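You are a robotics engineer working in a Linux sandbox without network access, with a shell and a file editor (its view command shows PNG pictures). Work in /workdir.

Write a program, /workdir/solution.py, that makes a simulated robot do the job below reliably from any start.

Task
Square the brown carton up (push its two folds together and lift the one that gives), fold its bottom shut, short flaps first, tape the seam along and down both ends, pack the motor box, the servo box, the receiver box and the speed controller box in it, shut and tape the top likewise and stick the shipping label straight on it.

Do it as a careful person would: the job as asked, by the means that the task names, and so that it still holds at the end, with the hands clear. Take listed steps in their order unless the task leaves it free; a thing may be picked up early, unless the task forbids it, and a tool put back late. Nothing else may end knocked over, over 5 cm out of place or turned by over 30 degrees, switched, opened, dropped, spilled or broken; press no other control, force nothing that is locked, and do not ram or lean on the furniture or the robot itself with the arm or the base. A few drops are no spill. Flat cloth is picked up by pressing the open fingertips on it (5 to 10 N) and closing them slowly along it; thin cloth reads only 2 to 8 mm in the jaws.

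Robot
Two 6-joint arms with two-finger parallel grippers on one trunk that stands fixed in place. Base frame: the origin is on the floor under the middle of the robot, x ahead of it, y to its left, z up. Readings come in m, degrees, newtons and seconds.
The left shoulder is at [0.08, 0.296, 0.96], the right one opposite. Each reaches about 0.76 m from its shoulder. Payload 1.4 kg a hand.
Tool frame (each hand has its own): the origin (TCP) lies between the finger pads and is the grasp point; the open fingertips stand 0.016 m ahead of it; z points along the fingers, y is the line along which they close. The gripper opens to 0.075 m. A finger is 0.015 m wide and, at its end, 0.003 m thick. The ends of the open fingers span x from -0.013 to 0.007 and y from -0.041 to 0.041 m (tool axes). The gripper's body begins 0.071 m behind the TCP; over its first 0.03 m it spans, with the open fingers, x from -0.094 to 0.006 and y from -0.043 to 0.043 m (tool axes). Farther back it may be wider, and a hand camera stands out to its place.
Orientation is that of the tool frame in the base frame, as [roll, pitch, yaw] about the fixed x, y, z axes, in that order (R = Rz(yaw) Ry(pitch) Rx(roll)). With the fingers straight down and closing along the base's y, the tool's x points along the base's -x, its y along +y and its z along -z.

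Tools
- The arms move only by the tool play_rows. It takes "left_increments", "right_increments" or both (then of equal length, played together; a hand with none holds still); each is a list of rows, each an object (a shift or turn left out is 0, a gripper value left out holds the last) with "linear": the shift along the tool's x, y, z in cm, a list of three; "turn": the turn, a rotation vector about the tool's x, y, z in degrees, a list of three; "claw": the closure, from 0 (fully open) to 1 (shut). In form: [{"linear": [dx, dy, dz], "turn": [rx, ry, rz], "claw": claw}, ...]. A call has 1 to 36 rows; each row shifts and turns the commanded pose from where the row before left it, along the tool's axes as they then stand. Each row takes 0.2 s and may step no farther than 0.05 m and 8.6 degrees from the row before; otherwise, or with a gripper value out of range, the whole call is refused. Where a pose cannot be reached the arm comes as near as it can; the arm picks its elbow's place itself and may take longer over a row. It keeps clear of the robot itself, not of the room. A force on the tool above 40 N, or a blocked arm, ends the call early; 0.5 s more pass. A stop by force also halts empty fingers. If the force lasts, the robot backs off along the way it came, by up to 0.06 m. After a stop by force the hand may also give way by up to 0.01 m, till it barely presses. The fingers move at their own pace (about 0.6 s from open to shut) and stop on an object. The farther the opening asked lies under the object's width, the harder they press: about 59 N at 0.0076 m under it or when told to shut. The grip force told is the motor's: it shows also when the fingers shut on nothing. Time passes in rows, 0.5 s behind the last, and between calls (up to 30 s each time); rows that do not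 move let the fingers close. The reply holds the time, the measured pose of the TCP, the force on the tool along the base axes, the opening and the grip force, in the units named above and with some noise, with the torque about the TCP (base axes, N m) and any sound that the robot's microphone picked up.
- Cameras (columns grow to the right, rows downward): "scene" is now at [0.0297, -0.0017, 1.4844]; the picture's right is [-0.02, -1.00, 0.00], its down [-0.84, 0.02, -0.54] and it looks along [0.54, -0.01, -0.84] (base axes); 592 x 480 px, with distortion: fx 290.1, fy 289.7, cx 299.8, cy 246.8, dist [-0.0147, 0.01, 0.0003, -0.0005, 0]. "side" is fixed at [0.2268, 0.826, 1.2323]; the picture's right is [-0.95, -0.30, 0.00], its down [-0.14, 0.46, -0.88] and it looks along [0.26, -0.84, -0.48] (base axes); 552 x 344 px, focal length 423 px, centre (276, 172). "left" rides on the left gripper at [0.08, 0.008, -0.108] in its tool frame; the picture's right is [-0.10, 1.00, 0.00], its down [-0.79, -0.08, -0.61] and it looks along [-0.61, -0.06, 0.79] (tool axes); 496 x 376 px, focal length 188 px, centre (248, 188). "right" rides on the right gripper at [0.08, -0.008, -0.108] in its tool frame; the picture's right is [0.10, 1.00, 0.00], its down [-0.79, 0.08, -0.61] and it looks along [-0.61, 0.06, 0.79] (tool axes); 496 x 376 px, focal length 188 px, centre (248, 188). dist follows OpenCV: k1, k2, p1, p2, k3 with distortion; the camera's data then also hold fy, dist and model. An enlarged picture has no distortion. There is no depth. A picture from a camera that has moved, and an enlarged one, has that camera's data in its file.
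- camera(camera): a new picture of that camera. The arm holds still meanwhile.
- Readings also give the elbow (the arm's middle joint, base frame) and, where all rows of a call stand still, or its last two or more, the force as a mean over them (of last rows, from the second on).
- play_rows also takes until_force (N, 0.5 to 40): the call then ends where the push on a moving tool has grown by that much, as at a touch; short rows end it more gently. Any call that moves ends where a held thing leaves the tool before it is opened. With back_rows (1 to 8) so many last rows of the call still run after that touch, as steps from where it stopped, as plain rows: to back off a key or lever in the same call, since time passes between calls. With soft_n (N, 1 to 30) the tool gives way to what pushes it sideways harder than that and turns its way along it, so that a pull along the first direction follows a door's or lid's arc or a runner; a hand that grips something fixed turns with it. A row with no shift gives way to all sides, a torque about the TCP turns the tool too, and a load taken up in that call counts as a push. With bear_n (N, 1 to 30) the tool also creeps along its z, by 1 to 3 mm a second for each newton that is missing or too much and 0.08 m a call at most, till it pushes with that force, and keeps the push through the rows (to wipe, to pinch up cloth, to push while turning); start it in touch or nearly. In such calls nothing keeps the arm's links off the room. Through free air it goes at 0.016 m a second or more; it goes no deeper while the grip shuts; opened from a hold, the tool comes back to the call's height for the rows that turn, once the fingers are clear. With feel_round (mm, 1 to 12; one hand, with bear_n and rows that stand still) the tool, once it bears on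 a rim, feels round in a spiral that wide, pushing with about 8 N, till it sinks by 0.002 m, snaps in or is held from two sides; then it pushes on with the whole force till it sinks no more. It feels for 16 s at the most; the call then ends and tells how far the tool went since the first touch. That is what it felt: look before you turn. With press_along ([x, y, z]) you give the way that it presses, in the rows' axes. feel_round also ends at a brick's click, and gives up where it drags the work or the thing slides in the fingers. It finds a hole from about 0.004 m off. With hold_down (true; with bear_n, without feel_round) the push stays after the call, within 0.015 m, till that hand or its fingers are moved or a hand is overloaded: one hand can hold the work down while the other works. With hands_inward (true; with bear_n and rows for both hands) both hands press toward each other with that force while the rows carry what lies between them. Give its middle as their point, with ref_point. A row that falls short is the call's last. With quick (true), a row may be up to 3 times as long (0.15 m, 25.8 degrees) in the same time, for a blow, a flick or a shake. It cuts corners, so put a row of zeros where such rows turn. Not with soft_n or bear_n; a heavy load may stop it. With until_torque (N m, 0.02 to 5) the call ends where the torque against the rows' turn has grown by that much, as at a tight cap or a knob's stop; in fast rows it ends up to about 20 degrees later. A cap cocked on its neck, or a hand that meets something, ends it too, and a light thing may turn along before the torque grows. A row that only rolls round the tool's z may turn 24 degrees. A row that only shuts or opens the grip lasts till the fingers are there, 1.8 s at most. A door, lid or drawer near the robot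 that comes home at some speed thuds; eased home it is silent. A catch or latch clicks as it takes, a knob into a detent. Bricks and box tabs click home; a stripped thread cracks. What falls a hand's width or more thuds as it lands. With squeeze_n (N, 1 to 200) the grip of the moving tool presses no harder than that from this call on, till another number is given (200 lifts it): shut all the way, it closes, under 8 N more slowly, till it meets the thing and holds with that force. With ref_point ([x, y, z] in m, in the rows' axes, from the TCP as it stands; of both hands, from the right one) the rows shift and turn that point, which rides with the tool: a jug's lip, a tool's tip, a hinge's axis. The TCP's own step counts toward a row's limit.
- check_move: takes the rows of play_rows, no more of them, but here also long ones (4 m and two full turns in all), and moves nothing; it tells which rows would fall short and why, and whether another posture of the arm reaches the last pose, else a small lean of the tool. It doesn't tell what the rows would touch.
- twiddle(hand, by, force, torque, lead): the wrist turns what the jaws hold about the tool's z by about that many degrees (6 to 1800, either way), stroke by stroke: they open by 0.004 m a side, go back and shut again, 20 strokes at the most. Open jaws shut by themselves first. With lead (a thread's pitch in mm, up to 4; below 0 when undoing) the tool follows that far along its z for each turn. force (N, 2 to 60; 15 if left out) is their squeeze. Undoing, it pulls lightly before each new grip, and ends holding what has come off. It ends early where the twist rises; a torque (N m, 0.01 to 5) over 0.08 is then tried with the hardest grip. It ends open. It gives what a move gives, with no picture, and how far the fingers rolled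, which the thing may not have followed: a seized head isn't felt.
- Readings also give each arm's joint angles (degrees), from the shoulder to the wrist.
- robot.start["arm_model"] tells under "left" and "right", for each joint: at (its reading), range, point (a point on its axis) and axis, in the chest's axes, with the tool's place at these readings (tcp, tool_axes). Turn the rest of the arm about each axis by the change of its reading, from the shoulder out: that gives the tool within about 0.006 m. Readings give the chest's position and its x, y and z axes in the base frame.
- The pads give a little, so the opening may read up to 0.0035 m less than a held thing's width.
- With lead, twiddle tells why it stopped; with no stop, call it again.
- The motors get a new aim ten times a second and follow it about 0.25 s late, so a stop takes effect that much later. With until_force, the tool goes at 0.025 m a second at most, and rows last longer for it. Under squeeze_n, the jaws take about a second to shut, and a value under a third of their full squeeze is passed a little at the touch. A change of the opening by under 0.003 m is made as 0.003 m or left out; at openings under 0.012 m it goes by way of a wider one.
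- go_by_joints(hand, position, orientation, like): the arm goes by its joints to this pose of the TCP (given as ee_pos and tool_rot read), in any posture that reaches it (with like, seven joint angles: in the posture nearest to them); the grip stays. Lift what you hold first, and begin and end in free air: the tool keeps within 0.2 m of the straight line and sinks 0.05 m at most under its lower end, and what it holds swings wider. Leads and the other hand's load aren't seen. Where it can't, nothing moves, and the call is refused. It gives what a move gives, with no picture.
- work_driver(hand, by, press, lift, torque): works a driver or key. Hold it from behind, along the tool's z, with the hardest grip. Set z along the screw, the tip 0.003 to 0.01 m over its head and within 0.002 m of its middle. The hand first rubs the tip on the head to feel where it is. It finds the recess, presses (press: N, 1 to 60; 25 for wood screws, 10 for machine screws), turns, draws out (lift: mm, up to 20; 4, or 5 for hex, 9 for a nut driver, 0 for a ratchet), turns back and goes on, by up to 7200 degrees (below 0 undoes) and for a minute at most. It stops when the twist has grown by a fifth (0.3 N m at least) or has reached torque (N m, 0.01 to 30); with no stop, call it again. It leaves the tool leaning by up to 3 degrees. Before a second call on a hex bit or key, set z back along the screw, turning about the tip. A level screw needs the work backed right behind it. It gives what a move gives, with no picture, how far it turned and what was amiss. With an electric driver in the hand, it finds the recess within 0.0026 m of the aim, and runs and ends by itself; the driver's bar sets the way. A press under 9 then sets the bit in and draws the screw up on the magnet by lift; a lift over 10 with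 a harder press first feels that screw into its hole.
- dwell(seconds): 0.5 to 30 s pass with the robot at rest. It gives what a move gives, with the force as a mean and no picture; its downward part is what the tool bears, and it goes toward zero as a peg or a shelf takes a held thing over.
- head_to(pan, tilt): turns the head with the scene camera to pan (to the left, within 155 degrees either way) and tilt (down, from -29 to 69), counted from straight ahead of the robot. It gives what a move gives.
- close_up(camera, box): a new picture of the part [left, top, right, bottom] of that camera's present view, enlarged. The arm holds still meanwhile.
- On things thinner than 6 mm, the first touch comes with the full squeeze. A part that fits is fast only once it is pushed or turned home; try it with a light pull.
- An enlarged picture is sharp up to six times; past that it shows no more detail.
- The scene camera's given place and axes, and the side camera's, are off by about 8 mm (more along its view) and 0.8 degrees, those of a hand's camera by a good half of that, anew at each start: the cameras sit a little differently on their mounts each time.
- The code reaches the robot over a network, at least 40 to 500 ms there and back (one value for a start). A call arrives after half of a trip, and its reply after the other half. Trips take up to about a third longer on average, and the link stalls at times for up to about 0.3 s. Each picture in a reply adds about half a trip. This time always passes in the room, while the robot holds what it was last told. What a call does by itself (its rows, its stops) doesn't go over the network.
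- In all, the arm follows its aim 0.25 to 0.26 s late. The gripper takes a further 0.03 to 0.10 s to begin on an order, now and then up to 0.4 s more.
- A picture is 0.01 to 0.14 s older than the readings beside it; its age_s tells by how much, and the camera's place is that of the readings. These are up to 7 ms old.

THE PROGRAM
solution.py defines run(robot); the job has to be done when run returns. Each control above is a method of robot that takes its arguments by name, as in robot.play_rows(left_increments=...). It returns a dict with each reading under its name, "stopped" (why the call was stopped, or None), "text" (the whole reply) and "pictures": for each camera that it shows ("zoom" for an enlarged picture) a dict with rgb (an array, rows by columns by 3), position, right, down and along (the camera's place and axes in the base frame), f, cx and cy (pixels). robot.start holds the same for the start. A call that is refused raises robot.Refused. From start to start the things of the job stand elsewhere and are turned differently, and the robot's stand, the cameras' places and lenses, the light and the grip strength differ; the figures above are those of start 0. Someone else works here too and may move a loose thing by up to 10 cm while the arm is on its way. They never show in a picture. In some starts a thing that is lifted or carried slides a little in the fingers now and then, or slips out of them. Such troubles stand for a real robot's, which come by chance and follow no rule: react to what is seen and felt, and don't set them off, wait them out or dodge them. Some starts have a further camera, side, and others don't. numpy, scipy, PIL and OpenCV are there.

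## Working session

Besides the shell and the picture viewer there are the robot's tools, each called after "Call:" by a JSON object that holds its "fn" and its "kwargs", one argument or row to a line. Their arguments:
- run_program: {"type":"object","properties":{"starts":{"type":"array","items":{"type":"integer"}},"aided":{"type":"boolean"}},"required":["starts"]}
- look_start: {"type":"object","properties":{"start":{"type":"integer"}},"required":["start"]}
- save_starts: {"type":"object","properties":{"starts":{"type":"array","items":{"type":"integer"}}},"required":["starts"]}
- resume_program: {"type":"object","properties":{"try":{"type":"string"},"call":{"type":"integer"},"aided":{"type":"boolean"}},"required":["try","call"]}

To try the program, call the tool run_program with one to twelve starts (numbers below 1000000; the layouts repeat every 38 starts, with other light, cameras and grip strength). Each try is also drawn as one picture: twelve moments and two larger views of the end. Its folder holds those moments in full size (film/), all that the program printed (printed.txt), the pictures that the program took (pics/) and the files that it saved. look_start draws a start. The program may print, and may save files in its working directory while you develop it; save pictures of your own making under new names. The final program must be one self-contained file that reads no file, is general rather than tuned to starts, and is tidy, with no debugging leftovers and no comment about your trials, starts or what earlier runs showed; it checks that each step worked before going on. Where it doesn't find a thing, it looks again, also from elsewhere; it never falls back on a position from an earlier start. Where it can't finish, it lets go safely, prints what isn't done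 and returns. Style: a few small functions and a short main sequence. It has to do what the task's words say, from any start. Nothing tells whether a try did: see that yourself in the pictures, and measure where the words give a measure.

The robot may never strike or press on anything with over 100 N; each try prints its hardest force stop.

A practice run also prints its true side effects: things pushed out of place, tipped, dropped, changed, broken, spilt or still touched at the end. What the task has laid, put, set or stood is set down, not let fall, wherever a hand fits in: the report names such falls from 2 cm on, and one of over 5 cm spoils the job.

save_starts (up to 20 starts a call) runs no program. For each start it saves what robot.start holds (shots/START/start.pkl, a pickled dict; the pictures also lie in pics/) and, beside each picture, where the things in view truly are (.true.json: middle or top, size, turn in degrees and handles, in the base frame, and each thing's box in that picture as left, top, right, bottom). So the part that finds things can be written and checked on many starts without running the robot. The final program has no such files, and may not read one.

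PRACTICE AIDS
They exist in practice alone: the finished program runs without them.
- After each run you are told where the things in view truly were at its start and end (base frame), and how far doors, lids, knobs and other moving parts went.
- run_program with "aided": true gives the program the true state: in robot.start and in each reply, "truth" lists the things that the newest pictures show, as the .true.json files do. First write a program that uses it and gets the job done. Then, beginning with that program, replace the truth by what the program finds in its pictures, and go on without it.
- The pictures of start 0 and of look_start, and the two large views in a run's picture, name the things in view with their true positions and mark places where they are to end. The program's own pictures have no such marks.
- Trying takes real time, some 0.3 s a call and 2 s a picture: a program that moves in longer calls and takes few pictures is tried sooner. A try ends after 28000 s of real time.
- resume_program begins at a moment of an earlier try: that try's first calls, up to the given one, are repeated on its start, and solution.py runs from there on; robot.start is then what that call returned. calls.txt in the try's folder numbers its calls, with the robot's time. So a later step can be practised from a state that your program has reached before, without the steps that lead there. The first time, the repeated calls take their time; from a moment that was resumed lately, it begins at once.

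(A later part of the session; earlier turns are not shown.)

```bash
cd /workdir && ls -la . src exp tools runs | head -120 && cat build.sh && wc -l src/*.py
```

```text
.:
total 68
drwxr-xr-x 11 agent agent  4096 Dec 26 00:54 .
drwxr-xr-x 22 root  root   4096 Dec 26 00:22 ..
drwxr-xr-x  2 agent agent  4096 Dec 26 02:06 __pycache__
-rwxr-xr-x  1 agent agent   148 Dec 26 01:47 build.sh
drwxr-xr-x  2 agent agent  4096 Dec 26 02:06 exp
drwxr-xr-x  2 agent agent  4096 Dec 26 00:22 pics
drwxr-xr-x 29 agent agent  4096 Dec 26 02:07 runs
drwxr-xr-x 40 agent agent  4096 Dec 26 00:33 shots
-rw-r--r--  1 agent agent 17471 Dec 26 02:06 solution.py
drwxr-xr-x  2 agent agent  4096 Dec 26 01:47 src
drwxr-xr-x  3 agent agent  4096 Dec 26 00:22 start0
drwxr-xr-x  2 agent agent  4096 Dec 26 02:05 tools
drwxr-xr-x  2 agent agent  4096 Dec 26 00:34 v

exp:
total 72
drwxr-xr-x  2 agent agent 4096 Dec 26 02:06 .
drwxr-xr-x 11 agent agent 4096 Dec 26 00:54 ..
-rw-r--r--  1 agent agent 1251 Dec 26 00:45 e1.py
-rw-r--r--  1 agent agent 1095 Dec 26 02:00 e10.py
-rw-r--r--  1 agent agent 1052 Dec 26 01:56 e11.py
-rw-r--r--  1 agent agent 1512 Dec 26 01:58 e12.py
-rw-r--r--  1 agent agent  945 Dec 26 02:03 e13.py
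-rw-r--r--  1 agent agent 1005 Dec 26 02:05 e14.py
-rw-r--r--  1 agent agent 1276 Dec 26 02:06 e15.py
-rw-r--r--  1 agent agent 1536 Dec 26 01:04 e2.py
-rw-r--r--  1 agent agent 2024 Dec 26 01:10 e3.py
-rw-r--r--  1 agent agent 2311 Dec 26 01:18 e4.py
-rw-r--r--  1 agent agent 3012 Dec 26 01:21 e5.py
-rw-r--r--  1 agent agent 1378 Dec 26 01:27 e6.py
-rw-r--r--  1 agent agent 1692 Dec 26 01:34 e7.py
-rw-r--r--  1 agent agent  510 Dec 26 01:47 e8.py
-rw-r--r--  1 agent agent  961 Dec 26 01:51 e9.py
-rw-r--r--  1 agent agent 1388 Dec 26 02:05 lib1.py

runs:
total 116
drwxr-xr-x 29 agent agent 4096 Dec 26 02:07 .
drwxr-xr-x 11 agent agent 4096 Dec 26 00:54 ..
drwxr-xr-x  4 agent agent 4096 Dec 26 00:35 003_start1
drwxr-xr-x  4 agent agent 4096 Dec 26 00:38 004_start1
drwxr-xr-x  4 agent agent 4096 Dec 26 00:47 005_start19
drwxr-xr-x  4 agent agent 4096 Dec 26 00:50 006_start19
drwxr-xr-x  4 agent agent 4096 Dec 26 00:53 007_start15
drwxr-xr-x  4 agent agent 4096 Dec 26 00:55 008_start15
drwxr-xr-x  4 agent agent 4096 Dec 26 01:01 009_start15
drwxr-xr-x  4 agent agent 4096 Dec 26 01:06 010_start15
drwxr-xr-x  4 agent agent 4096 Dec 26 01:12 011_start15
drwxr-xr-x  4 agent agent 4096 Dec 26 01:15 012_start15
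drwxr-xr-x  4 agent agent 4096 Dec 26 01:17 013_start15
drwxr-xr-x  4 agent agent 4096 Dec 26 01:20 014_start15
drwxr-xr-x  4 agent agent 4096 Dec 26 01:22 015_start15
drwxr-xr-x  4 agent agent 4096 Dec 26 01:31 016_start15
drwxr-xr-x  4 agent agent 4096 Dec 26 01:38 017_start15
drwxr-xr-x  4 agent agent 4096 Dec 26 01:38 017_start6
drwxr-xr-x  4 agent agent 4096 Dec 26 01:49 018_start15
drwxr-xr-x  4 agent agent 4096 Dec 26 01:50 019_start15
drwxr-xr-x  4 agent agent 4096 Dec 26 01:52 020_start15
drwxr-xr-x  4 agent agent 4096 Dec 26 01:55 021_start15
drwxr-xr-x  4 agent agent 4096 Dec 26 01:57 022_start15
drwxr-xr-x  4 agent agent 4096 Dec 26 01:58 023_start15
drwxr-xr-x  4 agent agent 4096 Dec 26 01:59 024_start15
drwxr-xr-x  4 agent agent 4096 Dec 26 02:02 025_start15
drwxr-xr-x  4 agent agent 4096 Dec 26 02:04 026_start15
drwxr-xr-x  4 agent agent 4096 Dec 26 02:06 027_start15
drwxr-xr-x  4 agent agent 4096 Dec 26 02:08 028_start15

src:
total 40
drwxr-xr-x  2 agent agent 4096 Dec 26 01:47 .
drwxr-xr-x 11 agent agent 4096 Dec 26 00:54 ..
-rw-r--r--  1 agent agent 3524 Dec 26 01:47 base.py
-rw-r--r--  1 agent agent 1820 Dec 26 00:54 body.py
-rw-r--r--  1 agent agent 3800 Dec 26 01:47 dev.py
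-rw-r--r--  1 agent agent 7144 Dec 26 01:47 dev_old.py
-rw-r--r--  1 agent agent 4124 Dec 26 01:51 rig.py
-rw-r--r--  1 agent agent 2927 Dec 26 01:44 vision0.py

tools:
total 68
drwxr-xr-x  2 agent agent 4096 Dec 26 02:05 .
drwxr-xr-x 11 agent agent 4096 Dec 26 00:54 ..
-rw-r--r--  1 agent agent 2423 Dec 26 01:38 cal1.py
-rw-r--r--  1 agent agent 3585 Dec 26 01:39 cal2.py
-rw-r--r--  1 agent agent 1483 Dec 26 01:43 cal3.py
-rw-r--r--  1 agent agent 3331 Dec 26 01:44 cal4.py
-rw-r--r--  1 agent agent 1466 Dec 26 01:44 col1.py
-rw-r--r--  1 agent agent 1294 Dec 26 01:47 common.py
-rw-r--r--  1 agent agent  877 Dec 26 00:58 k1.py
-rw-r--r--  1 agent agent  937 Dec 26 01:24 k2.py
-rw-r--r--  1 agent agent  733 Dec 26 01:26 k3.py
-rw-r--r--  1 agent agent 2374 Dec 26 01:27 k4.py
-rw-r--r--  1 agent agent  848 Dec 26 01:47 k5.py
-rw-r--r--  1 agent agent 1588 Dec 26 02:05 k6.py
-rw-r--r--  1 agent agent  906 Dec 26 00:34 montage.py
-rwxr-xr-x  1 agent agent  262 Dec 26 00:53 show.sh
-rw-r--r--  1 agent agent  255 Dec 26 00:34 truth.py
#!/bin/sh
cd /workdir; cat src/base.py src/body.py src/vision0.py src/rig.py src/dev.py "$@" > solution.py; python3 -m py_compile solution.py; date
  101 src/base.py
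   35 src/body.py
   58 src/dev.py
  119 src/dev_old.py
   95 src/rig.py
   58 src/vision0.py
  466 total
```

```bash
cd /workdir && cat src/base.py src/body.py src/rig.py
```

```text
import numpy as np
import cv2
from scipy.optimize import least_squares
from scipy.spatial.transform import Rotation, Slerp

TABLE = 0.72
HANDS = ("left", "right")
SIDE = {"left": 1.0, "right": -1.0}
X, Y, Z = np.eye(3)
DOWN = np.diag([-1.0, 1.0, -1.0])
CUBE = np.array([(i, j, k) for i in (-1, 1) for j in (-1, 1) for k in (-1, 1)], float)
# name: half sizes, and the hue, its spread and the least saturation of the colour
BOXES = {"motor box": ((0.028, 0.026, 0.019), (221, 22, 0.3)),
         "servo box": ((0.0375, 0.0225, 0.015), (358, 13, 0.45)),
         "receiver box": ((0.040, 0.024, 0.012), (280, 35, 0.25)),
         "speed controller box": ((0.045, 0.025, 0.014), (20, 10, 0.62))}
OPEN = 0.075
TIP = np.array([-0.003, 0.0, 0.016])
STIFFNESS = np.array([350.0, 400, 350, 14, 14, 12])
JOINT_LOW = np.array([-148.0, -88, 2, -88, 2, -118])
JOINT_HIGH = np.array([173.0, 118, 175, 88, 178, 118])


class Trouble(Exception):
    """A step could not be done."""


def sind(degrees):
    return np.sin(np.radians(degrees))


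def cosd(degrees):
    return np.cos(np.radians(degrees))


def vec(*a):
    return np.array(a, float)


def unit(v):
    return np.asarray(v, float) / np.linalg.norm(v)


def rot(axis, degrees):
    return Rotation.from_rotvec(unit(axis) * np.radians(degrees)).as_matrix()


def turn_of(R):
    return Rotation.from_matrix(R).as_rotvec(degrees=True)


def wrap(a, period=360.0):
    return (a + period / 2) % period - period / 2


def frame(z, x=None, y=None):
    """Tool orientation with the fingers along z and its x (or y) axis as near as possible to the one given."""
    z = unit(z)
    if x is None:
        x = np.cross(y, z)
    x = unit(x - (x @ z) * z)
    return np.column_stack([x, np.cross(z, x), z])


def joints_for(hand, p, R):
    """The six joint angles for a tool pose, or None when it is too far."""
    s = SIDE[hand]
    w = p - 0.1663 * R[:, 2] - 0.044 * R[:, 0] - vec(0.06, 0.3 * s, 0.96)
    pan = np.degrees(np.arctan2(w[1], w[0]))
    local = rot(Z, -pan) @ R
    swing = np.degrees(np.arcsin(np.clip(local[1, 2], -1, 1)))
    pitch = np.arctan2(-local[2, 2], local[0, 2])
    rest = (rot(Y, np.degrees(pitch)) @ rot(Z, swing)).T @ local
    roll = np.degrees(np.arctan2(rest[2, 1], rest[1, 1]))
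    r, h = np.hypot(w[0], w[1]) - 0.02 - 0.074 * np.cos(pitch), w[2] + 0.074 * np.sin(pitch)
    upper, fore = 0.264, np.hypot(0.245, 0.06)
    c = (r * r + h * h - upper ** 2 - fore ** 2) / (2 * upper * fore)
    if abs(c) > 1:
        return None
    bend = np.arccos(c)
    shoulder = np.degrees(np.arctan2(r, h) - np.arctan2(fore * np.sin(bend), upper + fore * np.cos(bend)))
    elbow = np.degrees(bend + np.arctan2(0.06, 0.245))
    return vec(-s * pan, shoulder, elbow, np.degrees(pitch) - shoulder - elbow + 90, 90 + s * swing, -s * roll)


def margin(hand, p, R):
    """Degrees left to the nearest joint limit (or to the stretched elbow); below 0 the pose is out of reach."""
    q = joints_for(hand, p, R)
    if q is None:
        return -90.0
    return min((q - JOINT_LOW).min(), (JOINT_HIGH - q).min(), q[2] - 22)


def pose_at(hand, q):
    """The tool pose for six joint angles."""
    s = SIDE[hand]
    plane = rot(Z, -s * q[0])
    link = plane @ rot(Y, q[1] + q[2] + q[3] - 90)
    arm = 0.02 * X + rot(Y, q[1]) @ (0.264 * Z) + rot(Y, q[1] + q[2] - 90) @ vec(0.245, 0, 0.06)
    R = link @ rot(Z, s * (q[4] - 90)) @ rot(Y, 90) @ rot(Z, -s * q[5])
    return vec(0.06, 0.3 * s, 0.96) + plane @ arm + 0.074 * link[:, 0] + R @ vec(0.044, 0, 0.1663), R


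def arm_balls(hand, p, R, gap=0.0):
    """The hand, wrist and forearm as balls (x, y, z, radius); None if the pose is out of reach."""
    q = joints_for(hand, p, R)
    if q is None:
        return None
    s = SIDE[hand]
    plane = rot(Z, -s * q[0])
    link = plane @ rot(Y, q[1] + q[2] + q[3] - 90)
    wrist = p + R @ vec(-0.044, 0, -0.1663)
    elbow = vec(0.06, 0.3 * s, 0.96) + plane @ (0.02 * X + rot(Y, q[1]) @ (0.264 * Z))
    knuckle = wrist - 0.074 * link[:, 0]
    fore = plane @ rot(Y, q[1] + q[2] - 90)
    local = [(-0.003, y * (gap / 2 + 0.002), 0.010, 0.006) for y in (-1, 1)]
    local += [(x, y * (gap / 2 + 0.003), z, 0.010) for y in (-1, 1)
              for x, z in ((-0.005, -0.008), (-0.004, -0.03), (-0.024, -0.03), (-0.004, -0.055), (-0.03, -0.055), (-0.052, -0.055))]
    local += [(x, y, -0.086, 0.017) for x in (-0.011, -0.044, -0.077) for y in (-0.028, 0, 0.028)]
    local += [(-0.044, 0, z, 0.033) for z in (-0.115, -0.14, -0.166)]
    local += [(0.02, 0, -0.125, 0.008), (0.05, 0, -0.122, 0.008), (0.088, 0, -0.118, 0.02)]
    local = np.array(local)
    balls = [np.column_stack([p + local[:, :3] @ R.T, local[:, 3]])]
    balls.append([np.r_[wrist + link @ c, r] for c, r in (((0, 0, 0.062), 0.038), ((-0.04, 0, 0.045), 0.035), ((-0.074, 0, 0), 0.045))])
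    balls.append([np.r_[knuckle - fore @ (t * X), 0.04] for t in (0.05, 0.1, 0.15, 0.2)] + [np.r_[elbow, 0.05]])
    return np.vstack(balls)


def clearance(balls, blocks):
    """Least distance from any ball to any block (middle, axes, half sizes)."""
    least = 1.0
    for middle, axes, half in blocks:
        out = np.abs((balls[:, :3] - middle) @ axes) - half
        d = np.linalg.norm(np.maximum(out, 0), axis=1) + np.minimum(out.max(axis=1), 0)
        least = min(least, (d - balls[:, 3]).min())
    return least


def between(a, b, t):
    return a[0] + (b[0] - a[0]) * t, a[1] @ Rotation.from_rotvec(t * turn_of(a[1].T @ b[1]), degrees=True).as_matrix()


def jacobian(hand, q, point):
    """How a point of the tool (in tool axes) shifts for each joint's turn, in metres a radian."""
    def place(q):
        p, R = pose_at(hand, q)
        return p + R @ point
    return np.column_stack([place(q + 0.01 * d) - place(q) for d in np.eye(6)]) / np.radians(0.01)


def loaded(hand, pose, force, point=TIP):
    """The aim that leaves the soft arm at this pose while it pushes with this force."""
    q = joints_for(hand, *pose)
    return pose_at(hand, q + np.degrees(jacobian(hand, q, point).T @ force / STIFFNESS))


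def at(place, R, point=TIP):
    """The tool pose that brings a point of the tool to a place."""
    return place - R @ point, R


class Rig:
    """The robot, with its poses and pictures corrected by the calibration."""

    def __init__(self, robot):
        self.robot, self.reply = robot, robot.start
        self.zero = {hand: np.zeros(6) for hand in HANDS}
        self.mount = {camera: np.zeros(6) for camera in HANDS + ("scene",)}
        self.sent = {hand: self.read(hand) for hand in HANDS}

    def read(self, hand):
        return vec(*self.reply[hand + "_ee_pos"]), Rotation.from_euler("xyz", self.reply[hand + "_tool_rot"], degrees=True).as_matrix()

    def shifted(self, hand, pose, sign):
        q = joints_for(hand, *pose)
        if q is None:
            raise Trouble("the %s hand cannot reach" % hand)
        return pose_at(hand, q + sign * self.zero[hand])

    def pose(self, hand):
        return self.shifted(hand, self.read(hand), 1)

    def aim(self, hand):
        return self.shifted(hand, self.sent[hand], 1)

    def tip(self, hand):
        p, R = self.pose(hand)
        return p + R @ TIP

    def force(self, hand):
        return vec(*self.reply[hand + "_contact_force"])

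    def gap(self, hand):
        return self.reply[hand + "_finger_gap"]

    def move(self, ways, step=0.035, turn=7.0, claw=None, **options):
        """Leads one or both hands through way points, in step with each other. Tells whether it ran to the end."""
        count = max(len(way) for way in ways.values())
        ways = {hand: [self.aim(hand)] + list(way) + [way[-1]] * (count - len(way)) for hand, way in ways.items()}
        poses = {hand: [] for hand in ways}
        for k in range(count):
            rows = int(np.ceil(max([1.0] + [max(np.linalg.norm(w[k + 1][0] - w[k][0]) / step,
                                                np.linalg.norm(turn_of(w[k][1].T @ w[k + 1][1])) / turn) for w in ways.values()])))
            for hand, w in ways.items():
                poses[hand] += [self.shifted(hand, between(w[k], w[k + 1], (i + 1) / rows), -1) for i in range(rows)]
        for first in range(0, len(poses[hand]), 36):
            call = {}
            for hand in ways:
                call[hand + "_increments"] = rows = []
                for p, R in poses[hand][first:first + 36]:
                    p0, R0 = self.sent[hand]
                    rows.append({"linear": (100 * R0.T @ (p - p0)).tolist(), "turn": turn_of(R0.T @ R).tolist()})
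                    if claw is not None:
                        rows[-1]["claw"] = float(claw)
                    self.sent[hand] = p, R
            self.reply = self.robot.play_rows(**call, **options)
            if self.reply["stopped"] or "out of reach" in self.reply["text"]:
                self.sent.update({hand: self.read(hand) for hand in ways})
                return False
        return True

    def settle(self, goals, **options):
        """Makes up for what the joints' friction has left of the way to a pose in free air."""
        ways = {}
        for hand, goal in goals.items():
            q = joints_for(hand, *self.aim(hand)) + joints_for(hand, *goal) - joints_for(hand, *self.pose(hand))
            ways[hand] = [pose_at(hand, q)]
        return self.move(ways, **options)

    def grip(self, hand, opening, **options):
        return self.move({hand: [self.aim(hand)]}, claw=1 - opening / OPEN, **options)
```

```bash
cd /workdir && cat src/dev.py src/vision0.py exp/lib1.py exp/e14.py exp/e5.py tools/common.py tools/show.sh
```

```text
import json, pickle
np.set_printoptions(precision=4,suppress=True,linewidth=220)
CAL={15:dict(left=([0.65,0.28,-0.8,-0.71,1.59,-1.32],[0.1,0.2,0,-0.7,-0.3,0.4]),right=([-0.03,-0.51,0.25,-0.88,0.02,0.74],[0.4,-0.1,0,6.3,0.1,-6.3]),scene=[-0.11,-0.08,0.52,0.25,-0.94,1.9])}
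class B(Rig):
    def __init__(s,robot,cal=15):
        Rig.__init__(s,robot); s.T={}; s.cams={}; s.last=robot.start
        if 'left_ee_pos' not in s.reply: pass
        for h in HANDS: s.zero[h]=vec(*CAL[cal][h][0]); s.mount[h]=vec(*CAL[cal][h][1])
        s.note(s.last)
    def note(s,r):
        for t in r.get('truth',[]) or []: s.T[t['name']]=t
    def go(s,tag='',quiet=False,**kw):
        W={h:kw.pop(h) for h in HANDS if h in kw}
        for h,w in W.items():
            m=min(margin(h,*x) for x in w)
            if m<2: print('!! margin',tag,h,round(m,1),joints_for(h,*min(w,key=lambda x:margin(h,*x))))
        ok=s.move(W,**kw); r=s.reply
        extra=[l for l in r['text'].split('\n') if not l.startswith(('left_','right_','chest','head','clock','left joints','right joints','stops so far','hardest press'))]
        if extra: print('   ',[e[:130] for e in extra])
        for h in W:
            pm,Rm=s.pose(h); p,R=W[h][-1]
            if not quiet or not ok: print(f"{tag} {h[0]} t={r['clock']} at",pm,'err',((pm-p)*1000).round(1),'rot',turn_of(Rm@R.T).round(1),'F',r[h+'_contact_force'],'gap',r[h+'_finger_gap'],'' if ok else 'STOP')
        return ok
    def by(s,h,d,tag='',**kw):
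        p,R=s.aim(h); return s.go(tag,**{h:[(p+d,R)]},**kw)
    def pic(s,cam):
        r=s.robot.camera(camera=cam); s.note(r); s.last=r; return r['pictures'][cam]
    def zoom(s,cam,P,half):
        if cam in ('scene','side'):
            if cam not in s.cams: s.cams[cam]=s.robot.start['pictures'].get(cam) or s.pic(cam)
            pic=s.cams[cam]
        else: pic=s.pic(cam)
        d=np.array(P)-pic['position']; z=d@pic['along']
        u=pic['cx']+pic['f']*(d@pic['right'])/z; v=pic['cy']+pic['f']*(d@pic['down'])/z
        k=half*pic['f']/z; H,Wd=pic['rgb'].shape[:2]
        r=s.robot.close_up(camera=cam,box=[int(max(0,u-k)),int(max(0,v-k*H/Wd)),int(min(Wd,u+k)),int(min(H,v+k*H/Wd))]); s.note(r); s.last=r
        return r['pictures']['zoom']
    def carton(s):
        T={t['name']:t for t in s.last.get('truth',[])}
        c=T.get('brown carton')
        print('   carton',c and (c['centre'],c['yaw'],c['tilt']),{n[13:].replace('bottom','B').replace('top','T').replace(' flap',''):t['now'] for n,t in sorted(T.items()) if n.startswith('brown carton') and 'now' in t and abs(t['now'])>1.5 and n[13:]!='back wall'})
def cpose(b):
    T={t['name'][13:]:t for t in b.last['truth'] if t['name'].startswith('brown carton')}
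    A=[np.array(T[n]['axis'])*k for n,k in (('back bottom flap',1),('front top flap',1),('front bottom flap',-1),('back top flap',-1)) if n in T]
    Bb=[-np.array(T[n]['axis']) for n in ('left wall','right wall','back wall') if n in T]
    a=unit(np.mean(A,0)); bb=np.mean(Bb,0) if Bb else Z*np.sign(T['inside']['top'][2]-T['']['centre'][2]); bb=unit(bb-(bb@a)*a); n=np.cross(a,bb)
    th=[T[k]['now'] for k in ('left wall','right wall') if k in T]+[180-T[k]['now'] for k in ('back wall',) if k in T]; th=th[0] if th else 90
    return np.array(T['']['centre'])+(0.0018+0.075*sind(th))*n+0.075*cosd(th)*a,np.column_stack([a,bb,n])
def see(b,c='scene',P=(0.38,0.03,0.82),half=0.24):
    b.zoom(c,vec(*P),half); b.carton()
def heading(v): return np.degrees(np.arctan2(v[1],v[0]))
def resumed(robot,cal=15):
    if 'left_ee_pos' not in robot.start:
        r=robot.dwell(seconds=0.5); r['pictures']={}; robot.start.update(r)
    return B(robot,cal)
def swing(hand,a,b_,n=8):
    q0,q1=joints_for(hand,*a),joints_for(hand,*b_)
    return [pose_at(hand,q0+(q1-q0)*(i+1)/n) for i in range(n)]


def project(pic, points):
    d = np.atleast_2d(points) - pic["position"]
    depth = np.maximum(d @ pic["along"], 1e-3)
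    x, y = d @ pic["right"] / depth, d @ pic["down"] / depth
    if "dist" in pic:
        k1, k2, p1, p2, k3 = pic["dist"]
        r2 = x * x + y * y
        g = 1 + r2 * (k1 + r2 * (k2 + r2 * k3))
        x, y = x * g + 2 * p1 * x * y + p2 * (r2 + 2 * x * x), y * g + p1 * (r2 + 2 * y * y) + 2 * p2 * x * y
    return np.column_stack([pic["cx"] + pic["f"] * x, pic["cy"] + pic.get("fy", pic["f"]) * y])


def cast(pic, pixels, height, normal=Z):
    """Where the rays through pixels of an undistorted picture meet a plane."""
    uv = (np.atleast_2d(pixels) - (pic["cx"], pic["cy"])) / pic["f"]
    rays = pic["along"] + uv[:, :1] * pic["right"] + uv[:, 1:] * pic["down"]
    return pic["position"] + rays * ((height - pic["position"] @ normal) / (rays @ normal))[:, None]


def placed(pic, turn, position):
    return dict(pic, position=position, **{k: turn @ pic[k] for k in ("right", "down", "along")})


def corners(middle, axes, half):
    return middle + (CUBE * half) @ axes.T


def centroid(outline):
    m = cv2.moments(cv2.convexHull(np.float32(outline)))
    return vec(m["m10"], m["m01"]) / max(m["m00"], 1e-6), m["m00"]


def blobs(pic, hue, spread, least, scale=2):
    """Convex outlines of the patches of one colour, the largest first."""
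    rgb = cv2.resize(cv2.GaussianBlur(pic["rgb"], (0, 0), 0.6), None, fx=scale, fy=scale, interpolation=cv2.INTER_CUBIC)
    hsv = cv2.cvtColor(rgb.astype(np.float32) / 255, cv2.COLOR_RGB2HSV)
    mask = (np.abs(wrap(hsv[..., 0] - hue)) < spread) & (hsv[..., 1] > least) & (hsv[..., 2] > 0.12)
    mask = cv2.morphologyEx(mask.astype(np.uint8), cv2.MORPH_OPEN, np.ones((3, 3)))
    mask = cv2.morphologyEx(mask, cv2.MORPH_CLOSE, np.ones((5, 5)))
    found = sorted(cv2.findContours(mask, cv2.RETR_EXTERNAL, cv2.CHAIN_APPROX_SIMPLE)[0], key=cv2.contourArea, reverse=True)
    return [(cv2.convexHull(c)[:, 0] + 0.5) / scale for c in found[:12] if cv2.contourArea(c) > 25 * scale ** 2]


def fit_block(pic, outline, half, floor=TABLE):
    """Place and yaw of a block that lies on a level floor and has this outline, and the misfit in metres."""
    ways = np.array([(np.cos(t), np.sin(t)) for t in np.radians(np.arange(0, 360, 7.5))]).T
    reach = (outline @ ways).max(axis=0)
    middle = cast(pic, centroid(outline)[0], floor + half[2])[0]
    pixel = (middle - pic["position"]) @ pic["along"] / pic["f"]

    def misfit(x):
        seen = project(pic, corners(middle + vec(x[0], x[1], 0) / 1000, rot(Z, x[2]), half))
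        return ((seen @ ways).max(axis=0) - reach) * pixel * 1000
    yaw = min(range(0, 180, 10), key=lambda t: np.abs(misfit((0, 0, t))).sum())
    fit = least_squares(misfit, vec(0, 0, yaw + 0.5), loss="soft_l1", diff_step=None)
    return middle + vec(*fit.x[:2], 0) / 1000, fit.x[2], np.sqrt(np.mean(fit.fun ** 2)) / 1000
EDGE=vec(0.007,0,0.016)
def clampR(inward,d,beta): return frame(inward*cosd(beta)+d*sind(beta),x=inward*sind(beta)-d*cosd(beta))
def carry(b,c0,yaw0,phi,steps,F=10,beta=42,gap=0.04,look=False):
    def P(h,c,yaw,turn,off,f=0):
        a=rot(Z,yaw)@X; fw=np.cross(Z,a); d=cosd(phi+turn)*fw-sind(phi+turn)*Z; inward=SIDE[h]*a
        return loaded(h,at(c-(0.1086+off)*inward,clampR(inward,d,beta),EDGE),f*inward,EDGE)
    b.go('out',**{h:swing(h,b.aim(h),(P(h,c0,yaw0,0,0.05)[0]+0.07*Z,P(h,c0,yaw0,0,0.05)[1]))+[P(h,c0,yaw0,0,0.02),P(h,c0,yaw0,0,0.008)] for h in HANDS},claw=1-gap/OPEN)
    b.go('squeeze',**{h:[P(h,c0,yaw0,0,0),P(h,c0,yaw0,0,0,F)] for h in HANDS},step=0.005,turn=2)
    if look: see(b)
    b.go('carry',**{h:[P(h,*s,0,F) for s in steps] for h in HANDS},step=0.015,turn=5)
    if look: see(b)
    b.go('free',**{h:[P(h,*steps[-1],0),P(h,*steps[-1],0.01),P(h,*steps[-1],0.05)] for h in HANDS},step=0.008,turn=3,quiet=True)
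def turn_steps(c0,c1,yaw0,yaw1,h0,h1,w1=None):
    out=[]
    for t in range(0,91,10):
        c=c0+(c1-c0)*t/90; c[2]=0.72+h0*cosd(t)+h1*sind(t)+0.012; out.append((c,yaw0+(yaw1-yaw0)*min(1,t/45),t))
    return out+[(vec(*c1[:2],0.72+h1-0.002),yaw1,90)]
def hold(c,A,psi,bend,flip=-1,r=0.056):
    a,b,n=A.T; out=-b*cosd(bend)+n*sind(bend); nn=n*cosd(bend)+b*sind(bend)
    return c-0.0505*b+0.0767*n+r*out,frame(-out*cosd(psi)+a*sind(psi),y=flip*nn)
def run(robot):
    b=resumed(robot)
    see(b); c,A=cpose(b); yaw=heading(A[:,0]); print(c,yaw)
    p,R=hold(c,A,-25,10); p0=hold(c,A,-25,0)[0]+0.005*A[:,0]; pre=(p0-0.06*R[:,2],R)
    b.go('park',right=[(vec(0.36,-0.12,0.97),rot(X,15)@DOWN)],left=[(vec(0.30,0.45,0.95),DOWN)],quiet=True)
    b.go('pre',right=swing('right',b.aim('right'),(pre[0]+0.05*Z-0.05*Y,R))+[pre,(p0,R)],claw=1-0.04/OPEN)
    see(b); b.grip('right',0); see(b); print(b.gap('right'))
    def P(t,lift=0.012):
        u=t/90; y=yaw+(-150-yaw)*u**2; Ak=rot(Z,y)@rot(X,-t)
        ck=c+(vec(0.41,0,0)-c)*u; ck[2]=0.72+0.0785*cosd(t)+0.1265*sind(t)+lift
        return hold(ck,Ak,-25,10-25*u)
    for seg in ((0,15),(30,45),(60,75),(90,)):
        b.go('turn',right=[P(t) for t in seg],step=0.02,turn=5); see(b)
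    b.go('down',right=[P(90,0)],step=0.01); see(b)
    b.go('up',right=[hold(vec(0.41,0,0.8465),rot(Z,-150)@rot(X,-90),-25,0)],step=0.01); see(b)
    b.grip('right',0.04); b.by('right',-0.05*b.aim('right')[1][:,2]); see(b)
def run(robot):
    b=B(robot)
    def see(c='scene'):
        b.zoom(c,vec(0.37,0.08,0.75),0.28); b.carton()
    I=b.T['brown carton inside']; yaw=I['yaw']; a=rot(Z,yaw)@X; bb=np.cross(Z,a)
    C=vec(*I['top'][:2],0.72)+0.045*bb; fl,hr=C-0.105*a,C+0.105*a
    R0=rot(Z,yaw+90)@DOWN
    RL=rot(bb,-40)@R0; RR=rot(bb,45)@R0
    g=0.006
    b.path('over',left=[tip(fl-g*a+0.03*Z,RL),tip(fl-g*a+0.01*Z,RL),tip(fl-g*a-0.001*Z,RL)],right=[tip(hr+0.17*a+0.03*Z,RR),tip(hr+0.17*a+0.01*Z,RR),tip(hr+0.17*a-0.004*Z,RR)],claw=1,quiet=True)
    zl,zr=[tip_of(b.pose(h))[2]-0.72+0.00013*b.r[h+'_contact_force'][2] for h in HANDS]; print('table',zl,zr)
    zr+=0.0045
    def rep(tag):
        l,r=tip_of(b.pose('left')),tip_of(b.pose('right'))
        print(tag,'t',b.r['clock'],'span %.1f'%(1000*np.linalg.norm(l-r)),'al %.1f zl %.1f zr %.1f'%(1000*(l-fl)@a,1000*(l[2]-.72),1000*(r[2]-.72)),'FL',b.r['left_contact_force'],'FR',b.r['right_contact_force'],b.r['stopped'])
    b.path('in',right=[tip(hr+0.17*a+zr*Z,RR),tip(hr+(0.15-g)*a+zr*Z,RR)],step=0.005,quiet=True); rep('in')
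    L0=tip_of(b.pose('left')); L0[2]=0.72+zl
    def poses(th,P,tilt,lift=0):
        up=0.0
        d=vec(0.21+0.15*cosd(th),0,0)[0]*a+(0.15*sind(th)+lift)*Z
        u=unit(d)
        return dict(left=[loaded('left',tip(L0+up*Z,RL),P*u*vec(1,1,0.5))],right=[loaded('right',tip(L0+d+(zr-zl-0.0052)*Z,rot(bb,tilt)@R0),-P*u)])

    def do(seq,tag):
        W=[poses(*x) for x in seq]
        b.path('s',left=[w['left'][0] for w in W],right=[w['right'][0] for w in W],step=0.008,quiet=True); rep(tag); see()

    do([(2,8,45,0),(2,16,48,0.015),(5,20,52,0.025),(15,17,55,0.02),(30,11,55,0.015),(45,7,55,0.015),(60,5,55,0.01),(75,4,50,0.005),(90,4,45,0.0),(100,4,40,-0.003)],'100')
    # right tip holds it down, left leaves
    def rt(th,dz,tilt,fx=3): return loaded('right',tip(hr+0.15*cosd(th)*a+(0.15*sind(th)+0.0035+dz)*Z,rot(bb,tilt)@R0),-fx*a-8*Z)
    b.path('hold',right=[rt(100,0,35)],step=0.004); 
    b.path('leave',left=[tip(fl-0.06*a+0.02*Z,RL),tip(fl-0.14*a+0.12*Z,rot(bb,-10)@R0)],quiet=True); see()
    b.path('over',right=[rt(t,0,35) for t in (110,120,130,140)],step=0.008); see()
    b.path('over',right=[rt(t,0,35) for t in (150,)],step=0.008); see()
    b.path('back',right=[rt(t,0.003,35,0) for t in (140,130,120,110,100,90,80)],step=0.01)
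    b.by('right',0.03*Z,quiet=True); see()
    for hold in (30,):
        I=b.T['brown carton']; a=rot(Z,I['yaw'])@X; C=vec(*I['centre'][:2],0.72); th0=180-b.T['brown carton back wall']['now']
        def top(th,dz,fx=2): return loaded('right',tip(C+(0.06+0.15*cosd(th))*a+(0.15*sind(th)+0.007+dz)*Z,R0),-fx*a-8*Z)
        b.path('on',right=[top(th0,0.04),top(th0,0,2)],step=0.01)
        b.path('over',right=[top(t,0) for t in np.linspace(th0,135,8)],step=0.008); see()
        b.r=robot.dwell(seconds=hold); see()
        b.path('back',right=[top(t,0.002,0) for t in np.linspace(135,85,8)],step=0.01)
        b.by('right',0.03*Z,quiet=True); see()
    b.r=robot.dwell(seconds=20); see()
import sys,pickle,json,glob
sys.path.insert(0,'/workdir/tools')
exec(open('/workdir/src/base.py').read()); exec(open('/workdir/src/vision0.py').read())
from PIL import Image,ImageDraw
from montage import montage
from truth import truth
np.set_printoptions(precision=4,suppress=True,linewidth=200)
def load(png):
    p=json.load(open(png[:-4]+'.json')); p={k:(np.array(v) if isinstance(v,list) else v) for k,v in p.items()}
    p['rgb']=np.array(Image.open(png).convert('RGB')); return p
def start(i): return pickle.load(open(f'/workdir/shots/{i}/start.pkl','rb'))
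def ortho(pic,z=0.72,x0=0.1,x1=0.95,y0=-0.65,y1=0.8,res=0.003):
    xs=np.arange(x1,x0,-res); ys=np.arange(y1,y0,-res)
    G=np.stack(np.meshgrid(xs,ys,[z],indexing='ij'),-1).reshape(-1,3)
    uv=project(pic,G).reshape(len(xs),len(ys),2).astype(np.float32)-0.5
    return cv2.remap(pic['rgb'],uv[...,0],uv[...,1],cv2.INTER_CUBIC)
exec(open('/workdir/src/body.py').read())
def Rrpy(a): return Rotation.from_euler('xyz',a,degrees=True).as_matrix()
def draw_balls(im,pic,Bs,col=(0,255,0)):
    uv=project(pic,Bs[:,:3]); z=(Bs[:,:3]-pic['position'])@pic['along']
    for (u,v),r,zz in zip(uv,Bs[:,3],z):
        if zz>0.03: cv2.circle(im,(int(u),int(v)),int(r*pic['f']/zz),col,1,cv2.LINE_AA)

exec(open('/workdir/src/rig.py').read())
#!/bin/bash
# show.sh cols scale [first] [count] : montage of the newest run's own pictures
cd /workdir; R=${RUN:-$(ls -d runs/* | sort | tail -1)}
python3 tools/montage.py v/b.png $1 $2 $(ls $R/pics/*.png | grep -v '/000_' | tail -n +${3:-1} | head -${4:-100})
```

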